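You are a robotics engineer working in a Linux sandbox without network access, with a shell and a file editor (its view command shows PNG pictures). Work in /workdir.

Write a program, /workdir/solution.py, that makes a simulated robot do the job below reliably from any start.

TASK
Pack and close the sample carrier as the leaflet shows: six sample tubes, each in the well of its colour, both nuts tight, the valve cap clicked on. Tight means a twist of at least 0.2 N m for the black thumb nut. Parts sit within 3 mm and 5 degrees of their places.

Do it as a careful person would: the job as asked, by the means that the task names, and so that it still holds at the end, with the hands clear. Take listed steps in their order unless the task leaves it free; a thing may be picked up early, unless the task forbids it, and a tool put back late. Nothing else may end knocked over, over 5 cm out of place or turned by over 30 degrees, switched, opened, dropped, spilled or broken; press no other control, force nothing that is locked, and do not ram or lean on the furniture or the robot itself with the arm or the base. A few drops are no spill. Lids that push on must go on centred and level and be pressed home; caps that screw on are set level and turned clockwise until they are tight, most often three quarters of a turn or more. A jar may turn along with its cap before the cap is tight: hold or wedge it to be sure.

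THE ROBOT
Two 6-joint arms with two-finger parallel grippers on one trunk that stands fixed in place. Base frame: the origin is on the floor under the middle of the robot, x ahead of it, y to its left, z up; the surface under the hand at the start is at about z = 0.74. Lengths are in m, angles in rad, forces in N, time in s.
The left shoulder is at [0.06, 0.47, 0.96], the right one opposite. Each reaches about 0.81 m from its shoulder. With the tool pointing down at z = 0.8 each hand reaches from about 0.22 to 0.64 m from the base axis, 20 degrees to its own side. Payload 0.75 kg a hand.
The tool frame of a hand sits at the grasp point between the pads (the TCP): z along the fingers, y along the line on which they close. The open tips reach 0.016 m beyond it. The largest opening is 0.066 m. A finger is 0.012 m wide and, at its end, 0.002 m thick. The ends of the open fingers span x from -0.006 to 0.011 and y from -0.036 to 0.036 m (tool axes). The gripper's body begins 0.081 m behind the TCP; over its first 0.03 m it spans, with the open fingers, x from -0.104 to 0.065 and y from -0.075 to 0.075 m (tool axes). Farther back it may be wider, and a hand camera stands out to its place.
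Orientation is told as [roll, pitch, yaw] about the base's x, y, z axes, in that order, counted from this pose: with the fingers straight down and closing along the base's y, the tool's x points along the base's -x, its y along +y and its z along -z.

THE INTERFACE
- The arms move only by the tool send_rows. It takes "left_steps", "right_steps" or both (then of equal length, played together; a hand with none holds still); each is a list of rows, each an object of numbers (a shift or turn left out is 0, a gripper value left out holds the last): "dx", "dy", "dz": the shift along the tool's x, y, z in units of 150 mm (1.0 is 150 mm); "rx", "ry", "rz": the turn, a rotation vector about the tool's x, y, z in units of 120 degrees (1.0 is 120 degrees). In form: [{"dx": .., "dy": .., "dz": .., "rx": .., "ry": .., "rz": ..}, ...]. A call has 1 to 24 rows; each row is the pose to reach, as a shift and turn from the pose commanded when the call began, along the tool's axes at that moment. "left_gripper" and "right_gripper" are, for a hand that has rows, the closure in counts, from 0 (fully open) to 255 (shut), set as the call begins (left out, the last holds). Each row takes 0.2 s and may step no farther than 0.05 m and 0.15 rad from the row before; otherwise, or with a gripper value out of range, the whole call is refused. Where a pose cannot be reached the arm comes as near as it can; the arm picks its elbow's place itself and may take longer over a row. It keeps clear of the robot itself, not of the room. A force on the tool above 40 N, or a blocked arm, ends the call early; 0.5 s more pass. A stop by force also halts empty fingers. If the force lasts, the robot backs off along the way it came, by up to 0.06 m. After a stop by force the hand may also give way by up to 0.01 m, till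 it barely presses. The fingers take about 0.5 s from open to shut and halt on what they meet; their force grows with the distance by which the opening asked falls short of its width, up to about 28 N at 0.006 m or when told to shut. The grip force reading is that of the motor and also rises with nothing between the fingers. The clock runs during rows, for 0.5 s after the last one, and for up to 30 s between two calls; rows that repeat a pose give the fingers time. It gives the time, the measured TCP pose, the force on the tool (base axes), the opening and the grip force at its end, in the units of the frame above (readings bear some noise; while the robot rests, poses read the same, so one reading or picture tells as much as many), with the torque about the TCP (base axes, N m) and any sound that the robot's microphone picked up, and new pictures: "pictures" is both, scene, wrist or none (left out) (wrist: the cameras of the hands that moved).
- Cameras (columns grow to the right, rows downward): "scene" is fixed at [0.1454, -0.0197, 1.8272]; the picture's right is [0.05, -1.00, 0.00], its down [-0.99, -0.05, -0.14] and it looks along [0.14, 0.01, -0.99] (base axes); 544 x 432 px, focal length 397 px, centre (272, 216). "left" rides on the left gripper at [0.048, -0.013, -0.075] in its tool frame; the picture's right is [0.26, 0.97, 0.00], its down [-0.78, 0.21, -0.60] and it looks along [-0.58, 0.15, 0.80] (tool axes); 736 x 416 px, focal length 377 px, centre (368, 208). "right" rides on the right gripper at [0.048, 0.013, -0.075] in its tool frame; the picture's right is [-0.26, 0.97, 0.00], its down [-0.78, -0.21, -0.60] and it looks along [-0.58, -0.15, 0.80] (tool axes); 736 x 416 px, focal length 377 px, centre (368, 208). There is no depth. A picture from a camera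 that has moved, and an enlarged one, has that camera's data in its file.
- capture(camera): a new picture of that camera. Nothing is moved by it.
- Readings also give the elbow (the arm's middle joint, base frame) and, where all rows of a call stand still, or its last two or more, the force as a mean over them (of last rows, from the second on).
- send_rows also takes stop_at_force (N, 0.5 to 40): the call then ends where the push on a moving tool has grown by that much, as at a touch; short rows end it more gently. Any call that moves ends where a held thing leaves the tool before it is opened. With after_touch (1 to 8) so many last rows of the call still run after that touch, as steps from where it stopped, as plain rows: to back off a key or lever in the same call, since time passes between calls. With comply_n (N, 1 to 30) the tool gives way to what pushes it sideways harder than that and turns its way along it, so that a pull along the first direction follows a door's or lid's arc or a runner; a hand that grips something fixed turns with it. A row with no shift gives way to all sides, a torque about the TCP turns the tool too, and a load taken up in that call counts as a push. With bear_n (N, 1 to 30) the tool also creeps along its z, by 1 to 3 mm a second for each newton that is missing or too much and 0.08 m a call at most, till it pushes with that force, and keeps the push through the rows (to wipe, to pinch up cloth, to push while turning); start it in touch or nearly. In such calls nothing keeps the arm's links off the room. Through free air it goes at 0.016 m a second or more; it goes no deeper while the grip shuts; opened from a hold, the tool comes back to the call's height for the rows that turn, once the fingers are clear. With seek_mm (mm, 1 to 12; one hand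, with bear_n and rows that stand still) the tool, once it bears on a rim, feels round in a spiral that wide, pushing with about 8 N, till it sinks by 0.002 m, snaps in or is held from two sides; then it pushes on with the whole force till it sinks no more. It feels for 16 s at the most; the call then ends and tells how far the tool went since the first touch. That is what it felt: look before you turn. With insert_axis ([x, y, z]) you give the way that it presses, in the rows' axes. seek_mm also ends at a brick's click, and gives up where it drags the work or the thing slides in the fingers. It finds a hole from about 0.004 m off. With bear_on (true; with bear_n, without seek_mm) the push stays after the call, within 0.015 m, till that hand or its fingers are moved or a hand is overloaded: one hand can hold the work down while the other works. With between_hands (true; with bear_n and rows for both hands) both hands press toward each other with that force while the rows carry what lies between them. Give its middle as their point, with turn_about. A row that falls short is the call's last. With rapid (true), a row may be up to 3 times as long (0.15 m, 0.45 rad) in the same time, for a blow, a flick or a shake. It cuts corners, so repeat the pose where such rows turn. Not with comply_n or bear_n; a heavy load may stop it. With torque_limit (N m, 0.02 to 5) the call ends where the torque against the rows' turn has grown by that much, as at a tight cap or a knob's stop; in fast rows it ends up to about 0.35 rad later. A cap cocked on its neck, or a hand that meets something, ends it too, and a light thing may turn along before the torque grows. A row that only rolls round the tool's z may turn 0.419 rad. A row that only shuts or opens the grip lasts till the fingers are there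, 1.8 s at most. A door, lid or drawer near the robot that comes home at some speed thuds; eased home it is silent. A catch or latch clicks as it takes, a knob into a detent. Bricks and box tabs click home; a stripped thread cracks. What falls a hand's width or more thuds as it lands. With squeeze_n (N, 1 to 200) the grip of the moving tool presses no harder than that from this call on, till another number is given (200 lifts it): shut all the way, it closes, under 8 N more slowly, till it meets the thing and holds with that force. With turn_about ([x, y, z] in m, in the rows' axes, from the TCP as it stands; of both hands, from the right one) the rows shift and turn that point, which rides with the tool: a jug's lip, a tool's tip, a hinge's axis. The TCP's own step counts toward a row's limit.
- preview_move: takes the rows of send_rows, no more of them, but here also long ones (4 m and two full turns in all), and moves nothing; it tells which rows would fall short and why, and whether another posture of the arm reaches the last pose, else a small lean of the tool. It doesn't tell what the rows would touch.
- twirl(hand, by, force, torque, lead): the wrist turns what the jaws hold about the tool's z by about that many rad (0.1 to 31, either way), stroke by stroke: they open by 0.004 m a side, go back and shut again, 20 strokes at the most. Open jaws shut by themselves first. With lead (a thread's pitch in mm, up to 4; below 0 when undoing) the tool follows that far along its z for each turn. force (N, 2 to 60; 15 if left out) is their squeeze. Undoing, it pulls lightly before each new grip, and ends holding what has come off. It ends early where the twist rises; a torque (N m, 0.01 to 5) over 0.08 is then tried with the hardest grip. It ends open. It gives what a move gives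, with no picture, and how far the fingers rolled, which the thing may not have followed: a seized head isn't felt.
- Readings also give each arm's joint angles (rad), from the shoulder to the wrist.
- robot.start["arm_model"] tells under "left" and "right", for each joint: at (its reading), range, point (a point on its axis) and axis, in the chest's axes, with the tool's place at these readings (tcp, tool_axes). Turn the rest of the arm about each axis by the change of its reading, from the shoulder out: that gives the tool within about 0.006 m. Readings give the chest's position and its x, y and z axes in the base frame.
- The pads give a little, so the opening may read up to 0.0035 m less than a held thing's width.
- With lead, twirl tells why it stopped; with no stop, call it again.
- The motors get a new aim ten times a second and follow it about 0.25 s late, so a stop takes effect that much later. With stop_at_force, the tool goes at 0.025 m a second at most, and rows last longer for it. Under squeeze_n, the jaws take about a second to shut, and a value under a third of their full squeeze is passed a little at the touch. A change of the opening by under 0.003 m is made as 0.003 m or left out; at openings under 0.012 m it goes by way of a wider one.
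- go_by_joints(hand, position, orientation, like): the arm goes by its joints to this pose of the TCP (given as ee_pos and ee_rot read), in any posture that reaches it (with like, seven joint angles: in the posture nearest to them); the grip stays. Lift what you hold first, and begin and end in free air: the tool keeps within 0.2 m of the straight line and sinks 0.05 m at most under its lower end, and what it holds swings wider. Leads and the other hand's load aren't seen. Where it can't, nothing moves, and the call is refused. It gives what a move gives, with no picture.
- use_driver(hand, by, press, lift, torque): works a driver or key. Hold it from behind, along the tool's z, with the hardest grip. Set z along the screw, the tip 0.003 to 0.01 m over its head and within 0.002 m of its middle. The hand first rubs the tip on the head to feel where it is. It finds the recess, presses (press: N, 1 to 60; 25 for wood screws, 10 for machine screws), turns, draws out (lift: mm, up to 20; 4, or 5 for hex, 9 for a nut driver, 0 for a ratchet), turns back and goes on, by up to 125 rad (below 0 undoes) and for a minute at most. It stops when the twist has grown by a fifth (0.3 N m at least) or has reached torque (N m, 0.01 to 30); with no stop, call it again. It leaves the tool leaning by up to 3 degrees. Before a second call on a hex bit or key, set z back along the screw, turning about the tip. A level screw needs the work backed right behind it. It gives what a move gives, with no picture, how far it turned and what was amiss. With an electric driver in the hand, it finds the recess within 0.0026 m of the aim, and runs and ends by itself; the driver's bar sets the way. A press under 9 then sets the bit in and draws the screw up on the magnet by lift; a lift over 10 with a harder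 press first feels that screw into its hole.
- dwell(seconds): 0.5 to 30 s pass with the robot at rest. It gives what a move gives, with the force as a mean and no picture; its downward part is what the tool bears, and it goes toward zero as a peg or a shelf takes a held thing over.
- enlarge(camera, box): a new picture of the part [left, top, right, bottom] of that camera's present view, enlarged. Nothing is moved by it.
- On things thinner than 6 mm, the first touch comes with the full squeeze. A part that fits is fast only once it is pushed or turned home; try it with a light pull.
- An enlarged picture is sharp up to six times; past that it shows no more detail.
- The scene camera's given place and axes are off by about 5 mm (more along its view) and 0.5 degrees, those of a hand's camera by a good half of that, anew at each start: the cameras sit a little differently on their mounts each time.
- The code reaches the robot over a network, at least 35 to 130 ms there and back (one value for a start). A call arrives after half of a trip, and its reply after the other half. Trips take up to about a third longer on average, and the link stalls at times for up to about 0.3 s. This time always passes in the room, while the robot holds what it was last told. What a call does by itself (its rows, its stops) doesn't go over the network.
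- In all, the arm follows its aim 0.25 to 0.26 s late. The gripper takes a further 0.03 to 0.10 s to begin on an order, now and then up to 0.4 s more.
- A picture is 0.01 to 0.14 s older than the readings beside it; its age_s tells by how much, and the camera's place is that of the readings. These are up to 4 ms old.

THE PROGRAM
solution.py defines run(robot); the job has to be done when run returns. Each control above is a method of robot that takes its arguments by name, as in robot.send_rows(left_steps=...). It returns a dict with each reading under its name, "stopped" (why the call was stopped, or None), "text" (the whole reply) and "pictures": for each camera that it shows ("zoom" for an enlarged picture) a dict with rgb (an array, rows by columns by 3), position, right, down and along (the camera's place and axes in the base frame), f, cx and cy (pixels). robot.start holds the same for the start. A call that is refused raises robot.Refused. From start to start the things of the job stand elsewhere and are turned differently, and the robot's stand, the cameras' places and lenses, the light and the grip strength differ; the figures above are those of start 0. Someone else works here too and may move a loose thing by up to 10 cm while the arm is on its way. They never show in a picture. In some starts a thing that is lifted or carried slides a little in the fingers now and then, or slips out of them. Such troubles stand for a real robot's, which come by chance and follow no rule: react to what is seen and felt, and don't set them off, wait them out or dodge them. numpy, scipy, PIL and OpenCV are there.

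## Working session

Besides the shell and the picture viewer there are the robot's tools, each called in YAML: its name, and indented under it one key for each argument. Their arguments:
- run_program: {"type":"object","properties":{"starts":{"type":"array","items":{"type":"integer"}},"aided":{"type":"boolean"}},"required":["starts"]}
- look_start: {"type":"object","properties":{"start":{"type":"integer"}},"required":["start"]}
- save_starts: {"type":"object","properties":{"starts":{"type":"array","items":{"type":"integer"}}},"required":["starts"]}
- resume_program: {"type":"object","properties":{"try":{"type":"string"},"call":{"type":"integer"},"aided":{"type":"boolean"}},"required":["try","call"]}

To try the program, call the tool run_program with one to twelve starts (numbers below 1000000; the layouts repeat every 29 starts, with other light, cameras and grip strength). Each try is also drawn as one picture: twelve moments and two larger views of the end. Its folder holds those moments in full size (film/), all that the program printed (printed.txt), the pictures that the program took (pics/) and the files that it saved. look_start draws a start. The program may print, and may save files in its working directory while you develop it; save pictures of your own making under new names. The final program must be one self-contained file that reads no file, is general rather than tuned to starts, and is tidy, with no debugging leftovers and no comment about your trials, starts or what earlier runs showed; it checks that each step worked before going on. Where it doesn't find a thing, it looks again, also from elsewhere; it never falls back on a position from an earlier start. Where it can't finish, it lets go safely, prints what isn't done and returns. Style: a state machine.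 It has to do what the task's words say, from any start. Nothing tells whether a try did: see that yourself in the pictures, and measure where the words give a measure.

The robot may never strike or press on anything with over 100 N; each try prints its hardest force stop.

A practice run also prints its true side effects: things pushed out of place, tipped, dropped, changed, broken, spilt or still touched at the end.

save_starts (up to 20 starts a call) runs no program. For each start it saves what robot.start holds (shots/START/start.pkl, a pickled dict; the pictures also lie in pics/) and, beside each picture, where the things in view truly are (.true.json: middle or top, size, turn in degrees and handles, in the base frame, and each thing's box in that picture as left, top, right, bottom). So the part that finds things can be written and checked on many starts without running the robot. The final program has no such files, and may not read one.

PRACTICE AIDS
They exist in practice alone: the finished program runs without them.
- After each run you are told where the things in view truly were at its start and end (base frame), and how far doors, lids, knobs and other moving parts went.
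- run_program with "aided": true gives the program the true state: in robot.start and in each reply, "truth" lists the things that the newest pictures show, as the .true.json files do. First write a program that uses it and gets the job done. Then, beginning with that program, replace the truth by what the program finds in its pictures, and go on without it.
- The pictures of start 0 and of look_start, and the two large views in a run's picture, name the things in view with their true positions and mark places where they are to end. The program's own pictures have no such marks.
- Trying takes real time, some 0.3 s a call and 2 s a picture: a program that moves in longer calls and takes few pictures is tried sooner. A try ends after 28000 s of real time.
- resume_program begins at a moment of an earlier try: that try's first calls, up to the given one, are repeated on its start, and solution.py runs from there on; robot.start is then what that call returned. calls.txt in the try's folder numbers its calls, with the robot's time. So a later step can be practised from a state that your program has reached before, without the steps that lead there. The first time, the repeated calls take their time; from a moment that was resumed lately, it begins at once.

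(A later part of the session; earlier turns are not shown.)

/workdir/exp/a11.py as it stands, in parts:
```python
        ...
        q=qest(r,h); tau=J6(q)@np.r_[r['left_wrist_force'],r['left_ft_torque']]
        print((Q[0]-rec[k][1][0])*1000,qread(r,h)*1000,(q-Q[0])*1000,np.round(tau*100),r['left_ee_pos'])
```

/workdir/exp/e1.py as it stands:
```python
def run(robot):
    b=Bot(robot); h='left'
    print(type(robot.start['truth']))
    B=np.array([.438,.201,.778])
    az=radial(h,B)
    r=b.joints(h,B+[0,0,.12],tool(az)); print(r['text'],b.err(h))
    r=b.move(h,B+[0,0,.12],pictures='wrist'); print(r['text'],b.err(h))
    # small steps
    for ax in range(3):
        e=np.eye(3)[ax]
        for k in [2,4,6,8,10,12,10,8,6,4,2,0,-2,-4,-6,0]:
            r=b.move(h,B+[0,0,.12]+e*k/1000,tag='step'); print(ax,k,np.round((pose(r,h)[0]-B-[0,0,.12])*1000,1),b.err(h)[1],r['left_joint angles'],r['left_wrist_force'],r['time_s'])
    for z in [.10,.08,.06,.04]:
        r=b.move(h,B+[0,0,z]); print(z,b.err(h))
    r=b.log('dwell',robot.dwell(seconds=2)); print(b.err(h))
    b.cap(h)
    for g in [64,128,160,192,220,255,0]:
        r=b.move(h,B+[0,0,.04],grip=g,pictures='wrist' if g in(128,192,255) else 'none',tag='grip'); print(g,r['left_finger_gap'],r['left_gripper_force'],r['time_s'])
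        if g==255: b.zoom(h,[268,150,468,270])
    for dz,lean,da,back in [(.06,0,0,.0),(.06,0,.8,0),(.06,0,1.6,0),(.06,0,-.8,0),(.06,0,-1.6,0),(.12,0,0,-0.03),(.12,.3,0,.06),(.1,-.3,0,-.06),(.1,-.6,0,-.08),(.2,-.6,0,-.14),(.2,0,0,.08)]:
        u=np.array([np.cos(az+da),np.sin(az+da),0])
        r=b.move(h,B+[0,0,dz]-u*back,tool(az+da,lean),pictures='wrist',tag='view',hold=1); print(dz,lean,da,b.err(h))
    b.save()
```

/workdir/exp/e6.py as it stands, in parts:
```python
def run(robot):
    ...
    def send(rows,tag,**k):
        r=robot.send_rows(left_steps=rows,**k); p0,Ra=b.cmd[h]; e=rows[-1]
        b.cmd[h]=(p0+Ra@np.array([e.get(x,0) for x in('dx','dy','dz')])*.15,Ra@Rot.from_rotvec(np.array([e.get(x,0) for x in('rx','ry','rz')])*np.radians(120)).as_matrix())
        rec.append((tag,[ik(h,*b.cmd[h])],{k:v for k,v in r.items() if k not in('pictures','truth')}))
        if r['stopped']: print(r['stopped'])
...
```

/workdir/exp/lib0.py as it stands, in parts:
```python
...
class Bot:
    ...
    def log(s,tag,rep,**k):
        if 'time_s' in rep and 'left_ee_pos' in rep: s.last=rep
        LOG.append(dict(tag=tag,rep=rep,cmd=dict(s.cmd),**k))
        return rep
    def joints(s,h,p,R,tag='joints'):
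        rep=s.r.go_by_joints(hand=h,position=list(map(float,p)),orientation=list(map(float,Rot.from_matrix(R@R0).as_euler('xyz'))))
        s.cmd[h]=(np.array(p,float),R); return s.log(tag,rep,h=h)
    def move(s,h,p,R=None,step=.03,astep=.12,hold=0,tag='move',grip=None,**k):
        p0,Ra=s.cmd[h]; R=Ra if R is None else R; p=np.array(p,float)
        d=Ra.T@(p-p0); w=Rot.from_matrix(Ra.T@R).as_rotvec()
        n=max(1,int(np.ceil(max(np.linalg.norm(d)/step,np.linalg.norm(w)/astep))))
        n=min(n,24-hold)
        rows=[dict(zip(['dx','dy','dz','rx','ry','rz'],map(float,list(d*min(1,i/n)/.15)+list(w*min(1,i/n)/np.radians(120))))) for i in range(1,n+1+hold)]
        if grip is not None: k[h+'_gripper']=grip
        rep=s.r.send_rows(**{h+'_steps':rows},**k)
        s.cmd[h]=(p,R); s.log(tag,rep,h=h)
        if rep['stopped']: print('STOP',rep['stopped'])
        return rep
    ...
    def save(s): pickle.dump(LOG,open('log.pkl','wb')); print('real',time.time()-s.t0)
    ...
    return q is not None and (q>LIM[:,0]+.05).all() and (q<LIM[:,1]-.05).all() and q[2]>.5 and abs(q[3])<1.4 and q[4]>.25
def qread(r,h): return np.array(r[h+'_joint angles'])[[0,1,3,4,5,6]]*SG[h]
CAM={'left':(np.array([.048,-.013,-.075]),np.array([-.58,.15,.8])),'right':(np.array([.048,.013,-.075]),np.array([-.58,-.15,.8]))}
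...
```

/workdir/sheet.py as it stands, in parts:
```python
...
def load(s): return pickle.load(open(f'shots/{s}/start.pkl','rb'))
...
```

```bash
cd /workdir; cat > src/a_head.py <<'E'
"""Packs and closes the sample carrier with two soft six-joint arms."""
from dataclasses import dataclass, field

import cv2
import numpy as np
from scipy.optimize import least_squares
from scipy.spatial.transform import Rotation

MM = 0.001
DEG = np.pi / 180
TABLE = 0.74
X, Y, Z = np.eye(3)


class Setback(Exception):
    """A step did not work, but may be tried again."""


class GiveUp(Exception):
    """The job cannot be finished."""


# ---------------------------------------------------------------- rigid motions (4 x 4 matrices)

def shift(x=0.0, y=0.0, z=0.0):
    pose = np.eye(4)
    pose[:3, 3] = x, y, z
    return pose


def turn(vector):
    pose = np.eye(4)
    pose[:3, :3] = cv2.Rodrigues(np.asarray(vector, float))[0]
    return pose


def twist(six):
    return shift(*six[:3]) @ turn(six[3:])


def untwist(pose):
    return np.r_[pose[:3, 3], Rotation.from_matrix(pose[:3, :3]).as_rotvec()]


def inv(pose):
    back = np.eye(4)
    back[:3, :3] = pose[:3, :3].T
    back[:3, 3] = -pose[:3, 3] @ pose[:3, :3]
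    return back


def carry(pose, points):
    return np.asarray(points) @ pose[:3, :3].T + pose[:3, 3]


def blend(first, second, share):
    return first @ twist(share * untwist(inv(first) @ second))


def upright(place, yaw=0.0):
    return shift(*place) @ turn(Z * yaw)


def yaw_of(pose):
    return np.arctan2(pose[1, 0], pose[0, 0])


def tilt_of(pose):
    return np.arccos(np.clip(pose[2, 2], -1, 1))


def pointing(heading, lean=0.0):
    """Tool with its fingers down, leaning toward the heading; the camera is then underneath."""
    return turn(Z * heading) @ turn(Y * (np.pi - lean))


def unit(vectors):
    return vectors / (np.linalg.norm(vectors, axis=-1, keepdims=True) + 1e-12)


def spokes(angles):
    angles = np.asarray(angles, float)
    return np.stack([np.cos(angles), np.sin(angles), np.zeros_like(angles)], -1)


def flat(vector):
    return float(np.hypot(vector[0], vector[1]))

E
cat > src/b_arm.py <<'E'

# ---------------------------------------------------------------- the arms

ELBOW = np.array([0.05955, 0.0, 0.3])
UPPER_ARM, ELBOW_OFFSET = np.linalg.norm(ELBOW), np.arctan2(ELBOW[0], ELBOW[2])
FOREARM, HAND = 0.3, 0.1997
JOINT_LOW = np.array([-2.2, -1.7, 0.62, -1.5, 0.22, -2.9])
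JOINT_HIGH = np.array([2.2, 1.15, 2.7, 1.5, 2.1, 2.9])
FULL_GAP = 0.066
DOWN = turn(Y * np.pi)
CAMERA_PLACE = np.array([0.04843, -0.01271, -0.07424])
CAMERA_AXES = np.array([[0.256, 0.9667, 0.0], [-0.776, 0.2055, -0.5963], [-0.5765, 0.1526, 0.8028]]).T
ERROR_SIZES = np.r_[[1.2 * DEG] * 3, [3 * DEG] * 3, [4 * MM] * 3, [0.4 * DEG] * 3, [4 * MM] * 3, [0.3 * DEG] * 3]


def links(q):
    upper = turn(Z * q[0]) @ turn(Y * q[1])
    fore = upper @ shift(*ELBOW) @ turn(Y * q[2])
    wrist = fore @ shift(z=FOREARM) @ turn(Z * q[3])
    return upper, fore, wrist, wrist @ turn(Y * q[4]) @ turn(Z * q[5]) @ shift(z=HAND)


def forward(q):
    return links(q)[3]


def inverse(pose):
    wrist = pose[:3, 3] - HAND * pose[:3, 2]
    bend = np.arccos(np.clip((wrist @ wrist - UPPER_ARM ** 2 - FOREARM ** 2) / (2 * UPPER_ARM * FOREARM), -1, 1))
    slope = np.arctan2(flat(wrist), wrist[2]) - np.arctan2(FOREARM * np.sin(bend), UPPER_ARM + FOREARM * np.cos(bend))
    swing = np.arctan2(wrist[1], wrist[0])
    rest = (turn(Y * -(slope + bend)) @ turn(Z * -swing) @ pose)[:3, :3]
    return np.array([swing, slope - ELBOW_OFFSET, bend + ELBOW_OFFSET, np.arctan2(rest[1, 2], rest[0, 2]),
                     np.arccos(np.clip(rest[2, 2], -1, 1)), np.arctan2(rest[2, 1], -rest[2, 0])])


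def joint_axes(q):
    upper, fore, wrist, tool = links(q)
    axes = np.array([Z, upper[:3, 1], upper[:3, 1], fore[:3, 2], wrist[:3, 1], tool[:3, 2]])
    return axes, np.array([0 * Z, 0 * Z, fore[:3, 3]] + [wrist[:3, 3]] * 3), tool


def sag_and_friction(q, load):
    """How far each soft joint hangs past its aim, and how far it trails it while it moves."""
    axes, pivots, tool = joint_axes(q)
    masses = [(0.8, 0.7 * pivots[2], 2), (0.55, pivots[2] + 0.14 * axes[3], 3), (0.15, pivots[3], 3),
              (0.75, carry(tool, [-0.015, 0, -0.11]), 6), (load, tool[:3, 3], 6)]
    torque = np.zeros(6)
    for mass, centre, borne_by in masses:
        arm = centre - pivots[:borne_by]
        torque[:borne_by] += 9.81 * mass * (arm[:, 0] * axes[:borne_by, 1] - arm[:, 1] * axes[:borne_by, 0])
    friction = np.array([6.0, 1.6, 4.5, 2.5, 3.0, 6.0]) + np.array([0, 1.55, 1.55, 0, 0, 0]) * abs(torque)
    return torque * [0, 2.9, 3.0, 8, 8, 0] / 1000, friction / 1000


class Arm:
    """One arm. Poses are true ones: the errors of its readings are learnt from pictures."""

    def __init__(self, link, side):
        self.link, self.side = link, side
        self.sign = 1 if side == 'left' else -1
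        self.shoulder = np.array([0.06, 0.47 * self.sign, 0.96])
        self.errors = np.zeros(18)
        self.ordered = None
        self.way = np.zeros(6)
        self.trim = np.zeros(6)
        self.load = 0.0
        self.goal = self.pose

    @property
    def q(self):
        """Joint readings, sharpened with the finer reading of the tool's place."""
        reply = self.link.reply
        q = np.array(reply[self.side + '_joint angles'])[[0, 1, 3, 4, 5, 6]] * np.where([1, 0, 0, 1, 0, 1], -self.sign, 1)
        axes, pivots, tool = joint_axes(q)
        lever = np.cross(axes, tool[:3, 3] - pivots)
        miss = reply[self.side + '_ee_pos'] - self.shoulder - tool[:3, 3]
        return q + np.linalg.solve(lever @ lever.T + 0.04 * np.eye(6), lever @ miss)

    @property
    def pose(self):
        return self.tool_at(self.q)

    @property
    def gap(self):
        return self.link.reply[self.side + '_finger_gap']

    def mount(self, errors):
        return shift(*self.shoulder) @ twist(errors[6:12])

    def tool_at(self, q, errors=None):
        errors = self.errors if errors is None else errors
        return self.mount(errors) @ forward(q + errors[:6])

    def lens(self, errors=None):
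        """The hand camera in the tool's frame."""
        errors = self.errors if errors is None else errors
        mirror = np.array([1, self.sign, 1])
        pose = shift(*CAMERA_PLACE * mirror)
        pose[:3, :3] = Rotation.from_matrix(mirror[:, None] * CAMERA_AXES * [self.sign, 1, 1]).as_matrix()
        return pose @ twist(errors[12:])

    def joints(self, pose):
        return inverse(inv(self.mount(self.errors)) @ pose) - self.errors[:6]

    def margin(self, pose):
        """How far the pose is inside the joints' useful range (rad); below zero it is out of reach."""
        q = self.joints(pose)
        return float(np.minimum(q - JOINT_LOW, JOINT_HIGH - q).min())

    def heading_to(self, place):
        return np.arctan2(place[1] - self.shoulder[1], place[0] - self.shoulder[0])

    def as_read(self, q):
        return shift(*self.shoulder) @ forward(q)

    def jump(self, pose):
        """Goes through free air to a pose, which also tells anew what the motors are aiming at."""
        q = self.joints(pose)
        aim = self.as_read(q - sag_and_friction(q, self.load)[0])
        self.link.call('go_by_joints', hand=self.side, position=aim[:3, 3].tolist(),
                       orientation=Rotation.from_matrix((aim @ inv(DOWN))[:3, :3]).as_euler('xyz').tolist())
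        self.ordered, self.goal, self.way, self.trim = aim, pose, np.zeros(6), np.zeros(6)

    def send(self, aims, **options):
        """Plays poses (as the readings would give them) as rows."""
        rows, last = [], self.ordered
        for aim in aims:
            step = untwist(inv(last) @ aim)
            count = int(max(np.linalg.norm(step[:3]) / 0.048, np.linalg.norm(step[3:]) / 0.145)) + 1
            rows += [blend(last, aim, (i + 1) / count) for i in range(count)]
            last = aim
        while rows:
            steps = [untwist(inv(self.ordered) @ row) / np.repeat([0.15, 120 * DEG], 3) for row in rows[:24]]
            count = next((i for i, step in enumerate(steps) if np.linalg.norm(step[3:]) > 1), len(steps))
            options[self.side + '_steps'] = [dict(zip(('dx', 'dy', 'dz', 'rx', 'ry', 'rz'), step.tolist()))
                                             for step in steps[:count]]
            reply = self.link.call('send_rows', **options)
            self.ordered, rows = rows[count - 1], rows[count:]
            if reply['stopped']:
                self.ordered = self.as_read(self.q)
                self.goal, self.way = self.pose, np.zeros(6)
                return reply['stopped']
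        return None

    def aims_for(self, path):
        """Leads each joint along a list of joint angles by its sag and its friction."""
        aims, last = [], self.joints(self.goal)
        for q in path:
            self.way = np.clip(self.way + (q - last) / 0.0015, -1, 1)
            sag, friction = sag_and_friction(q, self.load)
            aims.append(self.as_read(q - sag + self.way * friction + self.trim))
            last = q
        self.goal = self.tool_at(last)
        return aims

    def line(self, *poses, pace=0.02, **options):
        """Straight moves through the poses, by pace metres a row."""
        path, last = [], self.goal
        for pose in poses:
            step = untwist(inv(last) @ pose)
            count = int(max(np.linalg.norm(step[:3]) / pace, np.linalg.norm(step[3:]) / 0.12)) + 1
            path += [self.joints(blend(last, pose, (i + 1) / count)) for i in range(count)]
            last = pose
        return self.send(self.aims_for(path + path[-1:]), **options)

    def swing(self, pose, pace=0.035):
        """A long move by the joints, eased at both ends."""
        first, last = self.joints(self.goal), self.joints(pose)
        count = int(1.2 * max(np.linalg.norm(pose[:3, 3] - self.goal[:3, 3]) / pace, abs(last - first).max() / 0.13)) + 2
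        shares = np.linspace(0, 1, count + 1)[1:]
        shares -= 0.08 * np.sin(2 * np.pi * shares)
        self.trim = np.zeros(6)
        return self.send(self.aims_for([first + share * (last - first) for share in [*shares, 1]]))

    def grip(self, gap, rows=4, **options):
        options[self.side + '_gripper'] = int(round(255 * np.clip(1 - gap / FULL_GAP, 0, 1)))
        self.send([self.ordered] * rows, **options)
        return self.gap


class Link:
    """The calls to the robot, and its latest readings."""

    def __init__(self, robot):
        self.robot, self.reply = robot, robot.start

    def call(self, name, **arguments):
        try:
            reply = getattr(self.robot, name)(**arguments)
        except self.robot.Refused as refusal:
            raise Setback(f'{name} was refused: {refusal}')
        if 'left_ee_pos' in reply:
            self.reply = reply
        return reply

E
cat > src/c_vision.py <<'E'

# ---------------------------------------------------------------- pictures and outlines

class View:
    """A picture with the pose of its camera."""

    def __init__(self, picture, pose=None):
        self.rgb = picture['rgb'].astype(np.float32)
        self.size = np.array(self.rgb.shape[1::-1])
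        self.f = picture['f']
        self.centre = np.array([picture['cx'], picture['cy']]) - 0.5
        if pose is None:
            pose = shift(*picture['position'])
            pose[:3, :3] = Rotation.from_matrix(np.c_[picture['right'], picture['down'], picture['along']]).as_matrix()
        self.pose = pose
        self.hidden = np.zeros(self.rgb.shape[:2], np.float32)
        self.cues = {}

    @property
    def eye(self):
        return self.pose[:3, 3]

    def pixels(self, points):
        local = carry(inv(self.pose), points)
        return self.centre + self.f * local[..., :2] / np.maximum(local[..., 2:], 1e-3)

    def on_plane(self, pixels, height):
        pixels = np.asarray(pixels, float)
        rays = np.insert((pixels - self.centre) / self.f, 2, 1, -1) @ self.pose[:3, :3].T
        return self.eye + rays * (height - self.eye[2]) / rays[..., 2:]

    def scale(self, point):
        """Pixels to a metre at that point."""
        return self.f / max(carry(inv(self.pose), point)[2], 0.02)

    def shows(self, pixels):
        inside = ((pixels > 3) & (pixels < self.size - 4)).all(-1)
        return inside & (sample(self.hidden, pixels) == 0)

    def cue(self, name):
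        """The picture as one number a pixel, high where the named quality is."""
        if name not in self.cues:
            self.cues[name] = cv2.GaussianBlur(cue_of(self.rgb, name), (0, 0), 0.7)
        return self.cues[name]


def sample(image, pixels):
    pixels = np.asarray(pixels, np.float32)
    if not pixels.size:
        return np.zeros(pixels.shape[:-1] + image.shape[2:], np.float32)
    grid = pixels.reshape(-1, pixels.shape[-2] if pixels.ndim > 2 else 1, 2)
    values = cv2.remap(image, grid, None, cv2.INTER_LINEAR, borderMode=cv2.BORDER_REPLICATE)
    return values.reshape(pixels.shape[:-1] + image.shape[2:])


def cue_of(rgb, name):
    red, green, blue = np.moveaxis(rgb, -1, 0)
    if name == 'bright':
        return rgb.max(-1)
    if name == 'dark':
        return -rgb.max(-1)
    raise KeyError(name)


@dataclass
class Edges:
    """Points on a thing's outline, with the way it runs there, its outer side and what marks the inner one."""
    points: np.ndarray
    along: np.ndarray
    outward: np.ndarray
    cues: np.ndarray

    def __getitem__(self, keep):
        return Edges(self.points[keep], self.along[keep], self.outward[keep], self.cues[keep])


def joined(parts):
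    return Edges(*(np.concatenate([getattr(part, name) for part in parts])
                   for name in ('points', 'along', 'outward', 'cues')))


def circle(centre, radius, cue, count=48, side=1):
    rays = spokes(np.arange(count) * 2 * np.pi / count)
    return Edges(centre + radius * rays, np.cross(Z, rays), side * rays, np.full(count, cue, object))


def traced(view, shape, pose):
    """The shape's edges that the view can show, with their pixels and outward normals."""
    edges = shape(carry(inv(pose), view.eye))
    pixels = view.pixels(carry(pose, edges.points))
    along = unit(view.pixels(carry(pose, edges.points + 1e-4 * edges.along)) - pixels)
    normals = along[:, ::-1] * [1, -1]
    outward = view.pixels(carry(pose, edges.points + 1e-4 * edges.outward)) - pixels
    normals *= np.where((normals * outward).sum(1) < 0, -1, 1)[:, None]
    keep = view.shows(pixels)
    return edges[keep], pixels[keep], normals[keep]


def steps_across(view, cues, pixels, normals, width=1.0):
    """How much each edge's cue falls from its inner to its outer side at the pixels (edges x trials x 2)."""
    falls = np.zeros(pixels.shape[:2], np.float32)
    for name in set(cues):
        mine = cues == name
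        image, across = view.cue(name), width * normals[mine, None]
        fall = sample(image, pixels[mine] - across) - sample(image, pixels[mine] + across)
        falls[mine] = fall if fall.ndim == 2 else np.linalg.norm(fall, axis=-1) / 1.7
    return falls


def match(view, shape, pose, reach):
    """Seeks each edge of the shape across its run, within reach metres."""
    edges, pixels, normals = traced(view, shape, pose)
    span = max(reach * view.scale(pose[:3, 3]), 2.0)
    offsets = np.linspace(-span, span, 2 * int(span * 1.5) + 1)
    trials = pixels[:, None] + normals[:, None] * offsets[:, None]
    falls = steps_across(view, edges.cues, trials, normals) * view.shows(trials)
    inner = falls[:, 1:-1]
    peaks = np.where((inner >= falls[:, :-2]) & (inner >= falls[:, 2:]), np.maximum(inner, 0), 0)
    best = (np.sqrt(peaks) * np.exp(-0.7 * (offsets[1:-1] / span) ** 2)).argmax(1) + 1
    rows = np.arange(len(best))
    before, top, after = falls[rows, best - 1], falls[rows, best], falls[rows, best + 1]
    found = offsets[best] + (offsets[1] - offsets[0]) * np.clip((before - after) / (2 * (before - 2 * top + after) - 1e-6), -1, 1)
    weights = np.clip((peaks[rows, best - 1] - 5) / 15, 0, 1)
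    return edges.points, pixels + normals * found[:, None], normals, weights, span


@dataclass
class Fit:
    pose: np.ndarray
    information: np.ndarray
    support: float
    count: int


def refine(views, shape, guess, slack, reaches=(2, 1.2, 0.7, 0.5), start=None):
    """The pose near the guess that lays the shape's edges on those in the views.

    slack: how far the guess may be off along and about the shape's own axes; reaches are in mm.
    """
    pose, prior = guess if start is None else start, 1 / np.square(slack)
    for reach in reaches:
        matches = [(view, *match(view, shape, pose, reach * MM)) for view in views]
        for _ in range(3):
            information, pull = np.zeros((6, 6)), -prior * untwist(inv(guess) @ pose)
            agreeing = total = 0
            for view, points, targets, normals, weights, span in matches:
                seen = inv(view.pose) @ pose
                local = carry(seen, points)
                slope = local[:, :2] / local[:, 2:]
                miss = ((targets - view.centre - view.f * slope) * normals).sum(1)
                push = np.c_[normals, -(normals * slope).sum(1)] * view.f / local[:, 2:] @ seen[:3, :3]
                lever = np.c_[push, np.cross(points, push)]
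                trust = weights / (1 + (miss / max(0.5, span / 4)) ** 2)
                information += lever.T @ (lever * trust[:, None])
                pull += lever.T @ (trust * miss)
                agreeing += (weights * (abs(miss) < max(1.0, 0.25 * MM * view.scale(pose[:3, 3])))).sum()
                total += len(points)
            pose = pose @ twist(np.linalg.solve(information + np.diag(prior), pull))
    return Fit(pose, information, agreeing / max(total, 1), total)


def slide(view, shape, pose, window, grain):
    """The best sideways shift of the shape in the picture, within window metres, and its score."""
    edges, pixels, normals = traced(view, shape, pose)
    if len(pixels) < 10:
        return 0.0, pose
    scale = view.scale(pose[:3, 3])
    stride = max(grain * scale, 1.0)
    ticks = np.arange(-int(window * scale / stride), int(window * scale / stride) + 1) * stride
    shifts = np.stack(np.meshgrid(ticks, ticks), -1).reshape(-1, 2)
    few = slice(None, None, len(pixels) // 150 + 1)
    falls = steps_across(view, edges.cues[few], pixels[few, None] + shifts, normals[few], stride)
    scores = np.clip(falls, -10, 40).mean(0)
    before = unit(carry(inv(view.pose), pose[:3, 3]))
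    after = unit(before / before[2] + np.append(shifts[scores.argmax()], 0) / view.f)
    return float(scores.max()), view.pose @ turn(np.cross(before, after)) @ inv(view.pose) @ pose

E
cat > src/d_parts.py <<'E'

# ---------------------------------------------------------------- the parts

BLOCK_TOP = 0.032
WELLS = 0.035 * spokes((30 + 60 * np.arange(6)) * DEG)


def well_rings(eye):
    return joined([circle(well + Z * BLOCK_TOP, radius, 'bright', 36, side) for well in WELLS
                   for radius, side in ((0.0170, 1), (0.0151, -1))])

E
cat > exp/t1.py <<'E'
import sys,pickle,time; sys.path.insert(0,'/workdir/exp')
exec(''.join(open(f'/workdir/src/{n}.py').read() for n in('a_head','b_arm','c_vision','d_parts')))
np.set_printoptions(precision=2,suppress=True,linewidth=200)
from PIL import Image
def draw(v,sets,scale=1):
    im=cv2.resize(v.rgb.astype(np.uint8),None,fx=scale,fy=scale,interpolation=cv2.INTER_CUBIC)
    im[cv2.resize(v.hidden,im.shape[1::-1])>0]//=2
    for uv,c in sets:
        for u in uv:
            if np.isfinite(u).all() and abs(u).max()<5000: cv2.circle(im,(int(round(((u[0]+.5)*scale-.5)*16)),int(round(((u[1]+.5)*scale-.5)*16))),14,c,-1,cv2.LINE_AA,4)
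    return im
def sheet(ims,n,f='/workdir/v/a.png',W=2000):
    h=max(i.shape[0] for i in ims);w=max(i.shape[1] for i in ims); M=np.zeros((h*((len(ims)+n-1)//n),w*n,3),np.uint8)
    for k,i in enumerate(ims): M[k//n*h:k//n*h+i.shape[0],k%n*w:k%n*w+i.shape[1]]=i
    if M.shape[1]>W: M=cv2.resize(M,None,fx=W/M.shape[1],fy=W/M.shape[1],interpolation=cv2.INTER_AREA)
    Image.fromarray(M).save(f)
if __name__=='__main__':
  for s in (0,1,8):
    L=pickle.load(open(f'/workdir/runs/006_start{s}/log.pkl','rb'))
    t=[t for t in L[0]['rep']['truth'] if t['name']=='carrier base'][0]; B=upright(t['centre'][:2]+[TABLE],t['yaw']*DEG)
    class R: start=L[0]['rep']
    link=Link(R); out=[]
    for e in L:
        if e['tag']!='view': continue
        link.reply=e['at']; a=Arm(link,e['cam']); pic=e['rep']['pictures']['zoom']; v=View(pic,a.pose@a.lens()); v0=View(pic)
        t0=time.time()
        sc,p=max((slide(v,well_rings,shift(*(v.eye-B[:3,3])*k)@B@turn(Z*y*DEG),.04,.001) for k in(-.04,0,.04) for y in(-3,0,3)),key=lambda r:r[0])
        f=refine([v],well_rings,p,[.02]*3+[.1]*3,(2,1.2,.8,.6,.4,.4))
        out.append((round(sc),round(f.support,2),round(time.time()-t0,1)))
    print(out, untwist(inv(v0.pose)@v.pose)*1000)
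E
python3 exp/t1.py
```

```text
[(31, np.float32(1.0), 0.6), (26, np.float32(1.0), 0.4), (31, np.float32(1.0), 0.4), (32, np.float32(0.97), 0.3), (31, np.float32(0.97), 0.4), (32, np.float32(0.97), 0.5), (36, np.float32(0.96), 0.5), (32, np.float32(1.0), 0.4), (29, np.float32(0.97), 0.3), (33, np.float32(0.98), 0.4), (28, np.float32(0.97), 0.5), (28, np.float32(0.98), 0.4), (29, np.float32(0.99), 0.4), (30, np.float32(1.0), 0.3), (27, np.float32(0.98), 0.5), (30, np.float32(0.96), 0.4), (32, np.float32(0.96), 0.4), (28, np.float32(0.99), 0.4), (29, np.float32(0.98), 0.4), (26, np.float32(0.97), 0.3), (25, np.float32(0.99), 0.4), (31, np.float32(0.96), 0.4), (31, np.float32(0.98), 0.4), (30, np.float32(1.0), 0.3), (28, np.float32(0.98), 0.4), (30, np.float32(1.0), 0.4), (28, np.float32(0.97), 0.4), (28, np.float32(0.97), 0.4), (29, np.float32(0.98), 0.3), (29, np.float32(0.97), 0.3), (28, np.float32(0.96), 0.4), (26, np.float32(0.97), 0.3), (26, np.float32(0.97), 0.4), (27, np.float32(0.97), 0.4), (30, np.float32(0.97), 0.3), (26, np.float32(0.96), 0.4), (29, np.float32(0.96), 0.4), (30, np.float32(0.97), 0.4), (31, np.float32(0.97), 0.4), (28, np.float32(0.97), 0.3)] [ 0.06 -0.06  0.09  1.17 -1.47 -1.63]
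[(33, np.float32(1.0), 0.5), (28, np.float32(1.0), 0.4), (32, np.float32(1.0), 0.4), (22, np.float32(0.94), 0.4), (30, np.float32(0.98), 0.3), (25, np.float32(0.92), 0.4), (24, np.float32(0.97), 0.4), (31, np.float32(1.0), 0.4), (21, np.float32(0.95), 0.3), (26, np.float32(0.98), 0.4), (30, np.float32(0.98), 0.4), (27, np.float32(0.95), 0.3), (37, np.float32(0.99), 0.4), (31, np.float32(1.0), 0.4), (34, np.float32(0.98), 0.4), (27, np.float32(0.93), 0.4), (26, np.float32(0.93), 0.3), (34, np.float32(1.0), 0.5), (33, np.float32(0.98), 0.5), (31, np.float32(0.99), 0.5), (31, np.float32(0.99), 0.3), (24, np.float32(0.97), 0.3), (29, np.float32(0.98), 0.4), (31, np.float32(1.0), 0.4), (35, np.float32(0.98), 0.4), (32, np.float32(1.0), 0.4), (30, np.float32(0.97), 0.3), (31, np.float32(0.97), 0.4), (32, np.float32(0.97), 0.4), (30, np.float32(0.97), 0.4), (31, np.float32(0.94), 0.3), (33, np.float32(0.97), 0.4), (31, np.float32(0.97), 0.3), (33, np.float32(0.98), 0.3), (32, np.float32(0.97), 0.3), (34, np.float32(0.96), 0.4), (31, np.float32(0.97), 0.4), (34, np.float32(0.97), 0.4), (32, np.float32(0.97), 0.5), (32, np.float32(0.97), 0.4)] [-0.25  0.09 -0.58  1.79 -0.57  1.78]
[(29, np.float32(1.0), 0.4), (29, np.float32(1.0), 0.4), (28, np.float32(1.0), 0.4), (29, np.float32(0.97), 0.4), (29, np.float32(0.97), 0.4), (26, np.float32(0.97), 0.3), (31, np.float32(0.96), 0.3), (29, np.float32(1.0), 0.4), (28, np.float32(0.97), 0.4), (26, np.float32(0.97), 0.4), (24, np.float32(0.97), 0.3), (22, np.float32(0.98), 0.3), (25, np.float32(0.99), 0.3), (31, np.float32(1.0), 0.4), (28, np.float32(0.97), 0.4), (26, np.float32(0.96), 0.4), (29, np.float32(1.0), 0.4), (25, np.float32(0.98), 0.3), (26, np.float32(0.97), 0.3), (31, np.float32(0.99), 0.3), (31, np.float32(0.97), 0.6), (24, np.float32(0.98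), 0.6), (26, np.float32(1.0), 0.4), (29, np.float32(0.98), 0.4), (28, np.float32(1.0), 0.4), (34, np.float32(1.0), 0.4), (36, np.float32(0.97), 0.4), (30, np.float32(0.97), 0.3), (33, np.float32(0.98), 0.3), (31, np.float32(0.97), 0.3), (22, np.float32(0.94), 0.3), (31, np.float32(0.97), 0.4), (26, np.float32(0.97), 0.3), (32, np.float32(0.96), 0.4), (30, np.float32(0.97), 0.4), (26, np.float32(0.95), 0.3), (35, np.float32(0.96), 0.3), (27, np.float32(0.97), 0.3), (34, np.float32(0.96), 0.3), (34, np.float32(0.96), 0.4)] [-0.39 -0.33 -0.83  0.09  3.25 -5.85]
```

```bash
cd /workdir; python3 - <<'E'
import re
s=open('src/b_arm.py').read()
s=s.replace('''CAMERA_PLACE = np.array([0.04843, -0.01271, -0.07424])
CAMERA_AXES = np.array([[0.256, 0.9667, 0.0], [-0.776, 0.2055, -0.5963], [-0.5765, 0.1526, 0.8028]]).T
''','')
s=s.replace('''        errors = self.errors if errors is None else errors
        mirror = np.array([1, self.sign, 1])
        pose = shift(*CAMERA_PLACE * mirror)
        pose[:3, :3] = Rotation.from_matrix(mirror[:, None] * CAMERA_AXES * [self.sign, 1, 1]).as_matrix()
        return pose @ twist(errors[12:])
''','''        return self.told_lens @ twist((self.errors if errors is None else errors)[12:])
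''')
s=s.replace('''        self.goal = self.pose

    @property
    def q''','''        self.goal = self.pose
        self.told_lens = inv(self.pose) @ camera_pose(link.reply['pictures'][side])

    @property
    def q''')
open('src/b_arm.py','w').write(s)
s=open('src/c_vision.py').read()
s=s.replace('''        if pose is None:
            pose = shift(*picture['position'])
            pose[:3, :3] = Rotation.from_matrix(np.c_[picture['right'], picture['down'], picture['along']]).as_matrix()
        self.pose = pose
''','''        self.pose = camera_pose(picture) if pose is None else pose
''')
s=s.replace('''class View:''','''def camera_pose(picture):
    pose = shift(*picture['position'])
    pose[:3, :3] = Rotation.from_matrix(np.c_[picture['right'], picture['down'], picture['along']]).as_matrix()
    return pose


class View:''')
open('src/c_vision.py','w').write(s)
E
cat > src/e_eyes.py <<'E'

# ---------------------------------------------------------------- the cameras and their calibration

SCENE_ERROR_SIZES = np.r_[5 * MM, 5 * MM, 10 * MM, [0.5 * DEG] * 3]


class Eyes:
    """Takes pictures, and learns from sights of the wells where the cameras and hands truly are."""

    def __init__(self, link, arms):
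        self.link, self.arms = link, arms
        self.blank = {name: View(picture) for name, picture in link.reply['pictures'].items()}
        self.scene_errors = np.zeros(6)
        self.sights = []

    def camera(self, name):
        if name == 'scene':
            return self.blank[name].pose @ twist(self.scene_errors)
        return self.arms[name].pose @ self.arms[name].lens()

    def look(self, name, points):
        """A picture of that camera, enlarged so that it just holds the points."""
        pose, whole = self.camera(name), self.blank[name]
        pixels = whole.pixels(carry(whole.pose @ inv(pose), points))
        low, high = np.clip(pixels.min(0), 0, whole.size), np.clip(pixels.max(0), 0, whole.size)
        size = whole.size * np.clip(((high - low) / whole.size).max(), 1 / 6, 1)
        corner = np.clip((low + high - size) / 2, 0, whole.size - size)
        box = np.round(np.r_[corner, corner + size]).astype(int).tolist()
        view = View(self.link.call('enlarge', camera=name, box=box)['pictures']['zoom'], pose)
        return view

    def note(self, name, view, fit):
        """Keeps a sight of the wells."""
        spread = 0.5 * np.linalg.inv(fit.information) + np.diag(np.repeat([0.15 * MM, 0.06 * DEG], 3) ** 2)
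        q = None if name == 'scene' else self.arms[name].q
        self.sights.append((name, q, inv(fit.pose) @ view.pose, np.linalg.cholesky(np.linalg.inv(spread)).T))

    def calibrate(self, base):
        """Fits the errors of both arms and of the scene camera to all sights; gives the base's pose."""
        sizes = np.r_[ERROR_SIZES, ERROR_SIZES, SCENE_ERROR_SIZES, 0.05, 0.05, 0.2]

        def unpack(scaled):
            values = scaled * sizes
            errors = dict(left=values[:18], right=values[18:36], scene=values[36:42])
            return errors, base @ upright([*values[42:44], 0], values[44])

        def misses(scaled):
            errors, placed = unpack(scaled)
            rows = [scaled]
            for name, q, camera_from_base, whiten in self.sights:
                if name == 'scene':
                    camera = self.blank[name].pose @ twist(errors[name])
                else:
                    camera = self.arms[name].tool_at(q, errors[name]) @ self.arms[name].lens(errors[name])
                rows.append(whiten @ untwist(camera_from_base @ inv(camera) @ placed))
            return np.concatenate(rows)

        now = np.r_[self.arms['left'].errors, self.arms['right'].errors, self.scene_errors, 0, 0, 0] / sizes
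        result = least_squares(misses, now, loss='soft_l1', f_scale=2.5, max_nfev=12, ftol=1e-3)
        errors, placed = unpack(result.x)
        self.scene_errors = errors['scene']
        for name, arm in self.arms.items():
            aimed = arm.joints(arm.goal)
            arm.errors = errors[name]
            arm.goal = arm.tool_at(aimed)
        self.residual = result.fun[45:].reshape(-1, 6)
        return placed


def around(place, radius, below=0.0, above=0.0):
    ring = np.asarray(place) + radius * spokes(np.arange(8) * np.pi / 4)
    return np.r_[ring - Z * below, ring + Z * above]


def viewpoints(arm, target, count):
    """Tool poses, as unlike as can be, from which the hand's camera sees the target between the fingers."""
    chance, lens = np.random.default_rng(0), arm.lens()
    ray = lens[:3, :3] @ unit(np.array([0.02, -0.22, 1.0]))
    found = []
    for _ in range(3000):
        pose = pointing(arm.heading_to(target), chance.uniform(-0.3, 0.8)) @ turn(X * chance.uniform(-0.4, 0.4))
        pose = pose @ turn(Z * chance.uniform(-2.6, 2.6))
        pose[:3, 3] = target - carry(pose, lens[:3, 3] + ray * chance.uniform(0.2, 0.34))
        clear = pose[2, 3] > 0.905 and pose[0, 3] < target[0] + 0.06
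        if clear and (pose[:3, :3] @ ray)[2] < -0.6 and arm.margin(pose) > 0.1:
            found.append(pose)
        if len(found) == 150:
            break
    if not found:
        raise GiveUp(f'the {arm.side} hand cannot look at the base')
    joints = np.array([arm.joints(pose) for pose in found]) * [3, 2, 2, 2, 2, 1]
    chosen = [int(abs(joints[:, 5]).argmin())]
    while len(chosen) < min(count, len(found)):
        chosen.append(int(np.linalg.norm(joints[:, None] - joints[chosen], axis=2).min(1).argmax()))
    return [found[i] for i in sorted(chosen, key=lambda i: joints[i, 5])]

E
cat > exp/dev.py <<'E'

import pickle,time
np.set_printoptions(precision=2,suppress=True,linewidth=200)
LOG=[]
def keep(tag,view=None,**k):
    if view is not None: k.update(rgb=view.rgb.astype(np.uint8),f=view.f,c=view.centre+.5,pose=view.pose)
    LOG.append(dict(tag=tag,**k))
def truth(robot,name): return [t for t in robot.start['truth'] if t['name']==name]
def tpose(robot,name,i=0):
    t=truth(robot,name)[i]; return upright(t['centre'][:2]+[t['foot_top_z'][0]],t['yaw']*DEG)
def err(a): return np.r_[(a.pose[:3,3]-a.goal[:3,3])*1000,untwist(a.pose@inv(a.goal))[3:]/DEG]
def park(a): return shift(*a.shoulder+[.2,0,.05])@pointing(0)
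def sight(eyes,name,base,wide):
    v=eyes.look(name,around(base[:3,3]+Z*BLOCK_TOP,.06+wide))
    ks=(-.04,0,.04) if wide>.012 else (0,)
    sc,p=max((slide(v,well_rings,shift(*(v.eye-base[:3,3])*k)@base@turn(Z*y*70*DEG),wide+.005,.001) for k in ks for y in ks),key=lambda r:r[0])
    f=refine([v],well_rings,p,[.02]*3+[.1]*3,(2,1.2,.8,.6,.4,.4))
    if f.support>.7 and f.count>250: eyes.note(name,v,f)
    else: print('bad sight',name,f.support,f.count)
    return untwist(inv(base)@f.pose)*np.repeat([1000,1/DEG],3)
def setup(robot,nl=10,nr=6):
    link=Link(robot); arms={s:Arm(link,s) for s in('left','right')}; eyes=Eyes(link,arms)
    base=tpose(robot,'carrier base')
    for a in arms.values(): a.jump(park(a))
    sight(eyes,'scene',base,.02); base=eyes.calibrate(base)
    for a,n in zip(arms.values(),(nl,nr)):
        if not n: continue
        for i,p in enumerate(viewpoints(a,base[:3,3]+Z*BLOCK_TOP,n)):
            st=a.swing(p); d=sight(eyes,a.side,base,.035 if i<3 else .012); print(a.side,st,'move',err(a),'seen',d)
            if i<3 or i==n-1 or i==5: base=eyes.calibrate(base)
        a.swing(park(a))
    print('resid',eyes.residual.std(0),'base',untwist(inv(tpose(robot,'carrier base'))@base)*1000,'t',link.reply['time_s'])
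    for a in arms.values(): print(a.errors/ERROR_SIZES)
    return link,arms,eyes,base
def run(robot):
    try: job(robot)
    finally: pickle.dump(LOG,open('log.pkl','wb'))
E
cat > exp/e7.py <<'E'
def gaze(a,target,heading,lean,d,px=(0.02,-0.22)):
    lens=a.lens(); ray=lens[:3,:3]@unit(np.array([*px,1.0])); pose=pointing(heading,lean); pose[:3,3]=target-carry(pose,lens[:3,3]+ray*d); return pose
def job(robot):
    link,arms,eyes,base=setup(robot); L,R=arms['left'],arms['right']
    keep('base',base=base)
    def visit(a,name,T,rad,hgt,leans=(-.35,.1,.55),ds=(.2,.22,.3)):
        for lean,d in zip(leans,ds):
            tgt=T[:3,3]+Z*hgt/2; p=gaze(a,tgt,a.heading_to(tgt),lean,d+hgt*.5)
            if a.margin(p)<0 or p[2,3]<.865: print('skip',name,lean,a.margin(p),p[2,3]); continue
            a.swing(p); keep(name,eyes.look(a.side,around(T[:3,3],rad,.003,hgt+.004)),T=T,side=a.side)
    visit(L,'base',base,.12,.04); visit(L,'block',base,.06,.04)
    for n,rad,hgt in [('orange sample tube',.02,.062),('blue sample tube',.02,.062),('black thumb nut',.02,.014),('valve cap',.015,.016),('gasket ring',.07,.016),('carrier bell',.115,.121)]:
        visit(L,n,tpose(robot,n),rad,hgt)
    L.swing(park(L))
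    for n,rad,hgt in [('white sample tube',.02,.062),('desiccant cartridge',.02,.084),('keeper disc',.053,.02)]:
        visit(R,n,tpose(robot,n),rad,hgt)
    c=np.array([.3,-.08,.98])
    for k,(roll,gap) in enumerate([(0,.066),(-np.pi/2,.066),(-np.pi/2,.026),(np.pi/2,.026),(0,.026)]):
        p=gaze(L,c+Z*.06,-np.pi/2,1.0,.36)
        if k==0: print(L.margin(p),p[:3,3]); L.jump(p)
        R.swing(shift(*c)@pointing(np.pi/2+roll)); R.grip(gap)
        keep('hand',eyes.look('left',around(c,.1,.03,.17)),T=R.pose,gap=R.gap)
    R.swing(park(R)); L.jump(park(L))
    w=min(carry(base,WELLS),key=lambda w:flat(w-L.shoulder)); hd=L.heading_to(w); at=lambda p,z:shift(p[0],p[1],z)@pointing(hd)
    L.grip(0); L.swing(at(w,.92)); L.line(at(w,.80)); print(err(L)); L.line(at(w,.776),pace=.005); print(err(L))
    for k in range(1,9):
        st=L.line(at(w+Y*.01*k,.776),pace=.004); print(k,st,err(L),link.reply['left_wrist_force'])
    L.goal=L.pose; L.line(shift(z=.12)@L.pose); 
    q=np.array([.2,.25,0]); hd=L.heading_to(q); L.swing(at(q,.9)); L.line(at(q,.77))
    for z in [.76,.757,.754,.751,.748,.744,.74,.73,.72,.70]:
        L.line(at(q,z),pace=.003); print(z,L.pose[:3,3]*1000,link.reply['left_wrist_force'])
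    L.line(at(q,.9)); L.swing(park(L))
E
cat > mk.sh <<'E'
cat src/[a-e]_*.py exp/dev.py exp/$1.py > solution.py; python3 -m py_compile solution.py
E
sh mk.sh e7
```

```text
(no output)
```

run_program:
  starts: [0]
  aided: true

```text
start 0: the program ran to its end; ended at 256 s after 142 calls; force stops 0; side effects: none; picture: runs/011_start0/film.png
truly, at the start (base frame, m): carrier base middle [0.45, 0.095, 0.759], turned -89.0 degrees; gasket ring middle [0.308, 0.365, 0.753], turned -83.0 degrees; desiccant cartridge middle [0.57, -0.062, 0.782], turned 62.0 degrees; keeper disc middle [0.29, -0.192, 0.75], turned 50.0 degrees; carrier bell middle [0.505, 0.36, 0.801], turned -104.0 degrees; red sample tube middle [0.64, -0.261, 0.771], turned 172.0 degrees; yellow sample tube middle [0.452, -0.057, 0.771], turned -57.0 degrees; green sample tube middle [0.588, -0.016, 0.771], turned 6.0 degrees; blue sample tube middle [0.323, -0.033, 0.771], turned 40.0 degrees; white sample tube middle [0.589, -0.176, 0.771], turned -116.0 degrees; orange sample tube middle [0.337, 0.066, 0.771], turned -87.0 degrees; black thumb nut middle [0.268, 0.039, 0.747], turned 22.0 degrees; black thumb nut middle [0.569, 0.103, 0.747], turned 38.0 degrees; valve cap middle [0.306, 0.132, 0.748], turned 32.0 degrees; purple sample tube middle [0.459, -0.231, 0.775], turned -61.0 degrees; sample holder middle [0.485, -0.165, 0.749], turned -90.0 degrees
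truly, at the end (base frame, m): carrier base middle [0.437, 0.143, 0.759], turned -93.0 degrees; gasket ring middle [0.308, 0.365, 0.753], turned -83.0 degrees; desiccant cartridge middle [0.57, -0.062, 0.782], turned 62.0 degrees; keeper disc middle [0.29, -0.192, 0.75], turned 50.0 degrees; carrier bell middle [0.505, 0.361, 0.801], turned -104.0 degrees; red sample tube middle [0.64, -0.261, 0.771], turned 172.0 degrees; yellow sample tube middle [0.452, -0.057, 0.771], turned -57.0 degrees; green sample tube middle [0.588, -0.016, 0.771], turned 6.0 degrees; blue sample tube middle [0.323, -0.033, 0.771], turned 40.0 degrees; white sample tube middle [0.589, -0.176, 0.771], turned -116.0 degrees; orange sample tube middle [0.337, 0.066, 0.771], turned -87.0 degrees; black thumb nut middle [0.268, 0.039, 0.747], turned 22.0 degrees; black thumb nut middle [0.569, 0.103, 0.747], turned 38.0 degrees; valve cap middle [0.306, 0.132, 0.748], turned 32.0 degrees; purple sample tube middle [0.459, -0.231, 0.775], turned -61.0 degrees; gasket rest middle [0.308, 0.365, 0.745], turned -83.0 degrees
5]
right None move [ 0.84  0.25  0.11  0.04 -0.09 -0.2 ] seen [-1.67 -7.03  4.43  0.29  0.55  1.03]
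right None move [-1.4   0.74  0.08  0.1   0.27  0.17] seen [-0.03  1.38  0.82  0.19 -0.07 -0.34]
right None move [ 0.12 -0.11 -0.68 -0.11 -0.04 -0.01] seen [ 0.51  1.2   0.27  0.17 -0.13 -0.07]
right None move [-0.56  0.26  0.16 -0.15  0.01  0.16] seen [ 0.85  0.86 -0.1   0.05  0.08 -0.02]
right None move [ 0.06 -0.04  0.01  0.05  0.17 -0.25] seen [ 0.72  0.63  0.21  0.13 -0.01  0.04]
right None move [ 0.16 -0.78 -0.08 -0.14 -0.   -0.14] seen [ 0.83 -0.15 -0.08 -0.01 -0.08 -0.01]
resid [0.87 0.54 0.54 0.39 0.44 0.47] base [2.13 3.43 0.   0.   0.   5.28] t 99.5
[-0.27 -0.14  0.06  0.16 -0.47  0.31  0.09 -0.33 -0.22  0.31  0.22 -0.09 -0.08  0.33  0.72 -0.27  0.1   0.12]
[-0.05  0.02  0.45 -0.18 -0.26  0.45  0.36 -0.01  0.22  0.08 -0.35 -0.02  0.15 -0.26  0.42  0.14  0.9   0.7 ]
skip base -0.35 -0.4252073910934235 0.8939492622099577
skip block -0.35 -0.4252073910934235 0.8939492622099577
skip blue sample tube -0.35 -0.4252073910934235 0.9158455064740072
skip valve cap 0.55 -0.06122150862682263 0.8859429609960652
skip gasket ring 0.55 -0.27063593076015646 0.8959429609960652
skip white sample tube -0.35 -0.4335115598237278 0.9167225012974628
skip desiccant cartridge -0.35 -0.4335115598237278 0.9386622332890168
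skip keeper disc 0.55 -0.204749562654591 0.8891806214683639
0.47591651654066647 [0.27 0.19 1.1 ]
[-0.93 -0.65 -0.25  0.15 -0.01  0.02]
[-0.74 -0.61  0.62  0.11 -0.06  0.03]
1 None [-1.53 -7.5   0.47 -0.45 -0.51 -0.76] [8.7, -10.9, -3.9]
2 None [ -3.3  -12.17   3.41  -1.    -0.79  -1.11] [8.3, -11.7, -4.7]
3 None [ -4.41 -16.18   5.57  -1.29  -1.03  -1.57] [7.4, -13.1, -3.4]
4 None [ -3.9  -18.07   7.45  -1.63  -1.26  -1.47] [6.7, -13.1, -0.2]
5 None [ -5.11 -20.94   8.85  -1.8   -1.36  -1.84] [5.7, -14.5, 0.0]
6 None [ -6.27 -22.69   9.38  -1.9   -1.33  -1.88] [6.1, -14.4, -0.2]
7 None [ -6.7  -24.29   8.85  -1.98  -1.36  -2.04] [5.5, -14.9, 0.4]
8 None [ -7.01 -24.1    8.55  -1.95  -1.23  -2.05] [5.3, -14.8, -0.9]
0.76 [199.77 249.81 818.68] [0.9, -0.5, 2.6]
0.757 [199.61 249.99 818.57] [0.5, -1.3, 2.4]
0.754 [199.51 250.17 818.42] [0.6, -1.0, 2.4]
0.751 [199.36 250.41 818.35] [0.7, -0.3, 1.7]
0.748 [199.21 250.61 818.26] [0.9, -1.0, 2.2]
0.744 [199.12 250.7  818.18] [1.2, 0.2, 2.5]
0.74 [199.04 250.86 818.14] [0.8, -0.3, 1.0]
0.73 [198.96 250.96 818.06] [0.3, 0.0, 1.7]
0.72 [198.95 250.97 818.  ] [0.0, 0.4, 1.7]
0.7 [198.87 250.99 817.94] [0.1, 0.6, 2.1]
```

```bash
cd /workdir; head -12 runs/011_start0/printed.txt; tail -16 runs/011_start0/calls.txt | cut -c1-260; cat > exp/t2.py <<'E'
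from t1 import *
def load(p):
    L=pickle.load(open(p,'rb'))
    for e in L:
        if 'rgb' in e: e['v']=View(dict(rgb=e['rgb'],f=e['f'],cx=e['c'][0],cy=e['c'][1]),e['pose'])
    return L
if __name__=='__main__':
    L=load('/workdir/runs/011_start0/log.pkl'); V=[e for e in L if 'v' in e]; print([e['tag'] for e in V])
    sheet([e['rgb'] for e in V if e['tag']!='hand'][:24],4,W=2200); sheet([e['rgb'] for e in V if e['tag']=='hand']+[e['rgb'] for e in V if e['tag']=='keeper disc'],3,'/workdir/v/b.png')
E
cd exp; python3 t2.py
```

```text
left None move [ 0.27 -0.43  0.73 -0.33 -0.04  0.06] seen [ -1.96 -15.41   3.82  -1.72  -1.04   0.36]
left None move [ 0.06 -0.59  0.68 -0.05 -0.12 -0.31] seen [ 0.2  -3.86  3.65  0.17 -0.29  0.35]
left None move [-0.27  0.36  0.2   0.08 -0.05 -0.01] seen [-0.14 -0.44 -0.32 -0.1  -0.24 -0.03]
left None move [-2.63 -0.59  0.42  0.12  0.03 -0.26] seen [ 0.08 -0.06  0.26  0.06  0.13 -0.04]
left None move [ 0.53  0.39 -0.6   0.24  0.11  0.23] seen [-0.5   0.23  0.33 -0.05  0.15  0.09]
left None move [ 1.06  1.04  0.97  0.03 -0.17 -0.43] seen [-0.45  0.56  0.38 -0.19  0.15 -0.06]
left None move [-0.92  0.09  0.3   0.07 -0.01 -0.05] seen [-0.08 -0.07  0.21 -0.15  0.02  0.02]
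left None move [-0.64  0.32  0.29  0.23 -0.15 -0.15] seen [-0.3  -0.25 -0.05  0.02 -0.03  0.03]
left None move [-1.41 -0.38  0.07  0.16  0.19 -0.2 ] seen [-0.39 -0.19  0.09  0.1   0.18 -0.01]
left None move [-0.24  0.7   0.3   0.32 -0.27 -0.3 ] seen [-0.01  0.07  0.2  -0.08  0.07 -0.05]
right None move [ 0.84  0.25  0.11  0.04 -0.09 -0.2 ] seen [-1.67 -7.03  4.43  0.29  0.55  1.03]
right None move [-1.4   0.74  0.08  0.1   0.27  0.17] seen [-0.03  1.38  0.82  0.19 -0.07 -0.34]
127 233.8 s send_rows
128 236.0 s send_rows
129 238.8 s send_rows
130 240.3 s send_rows
131 241.3 s send_rows
132 242.2 s send_rows
133 243.4 s send_rows
134 244.5 s send_rows
135 245.5 s send_rows
136 246.4 s send_rows
137 247.4 s send_rows
138 248.3 s send_rows
139 249.3 s send_rows
140 250.2 s send_rows
141 253.2 s send_rows
142 256.1 s send_rows
['base', 'base', 'block', 'block', 'orange sample tube', 'orange sample tube', 'orange sample tube', 'blue sample tube', 'blue sample tube', 'black thumb nut', 'black thumb nut', 'black thumb nut', 'valve cap', 'valve cap', 'gasket ring', 'gasket ring', 'carrier bell', 'carrier bell', 'carrier bell', 'white sample tube', 'white sample tube', 'desiccant cartridge', 'desiccant cartridge', 'keeper disc', 'keeper disc', 'hand', 'hand', 'hand', 'hand', 'hand']
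```

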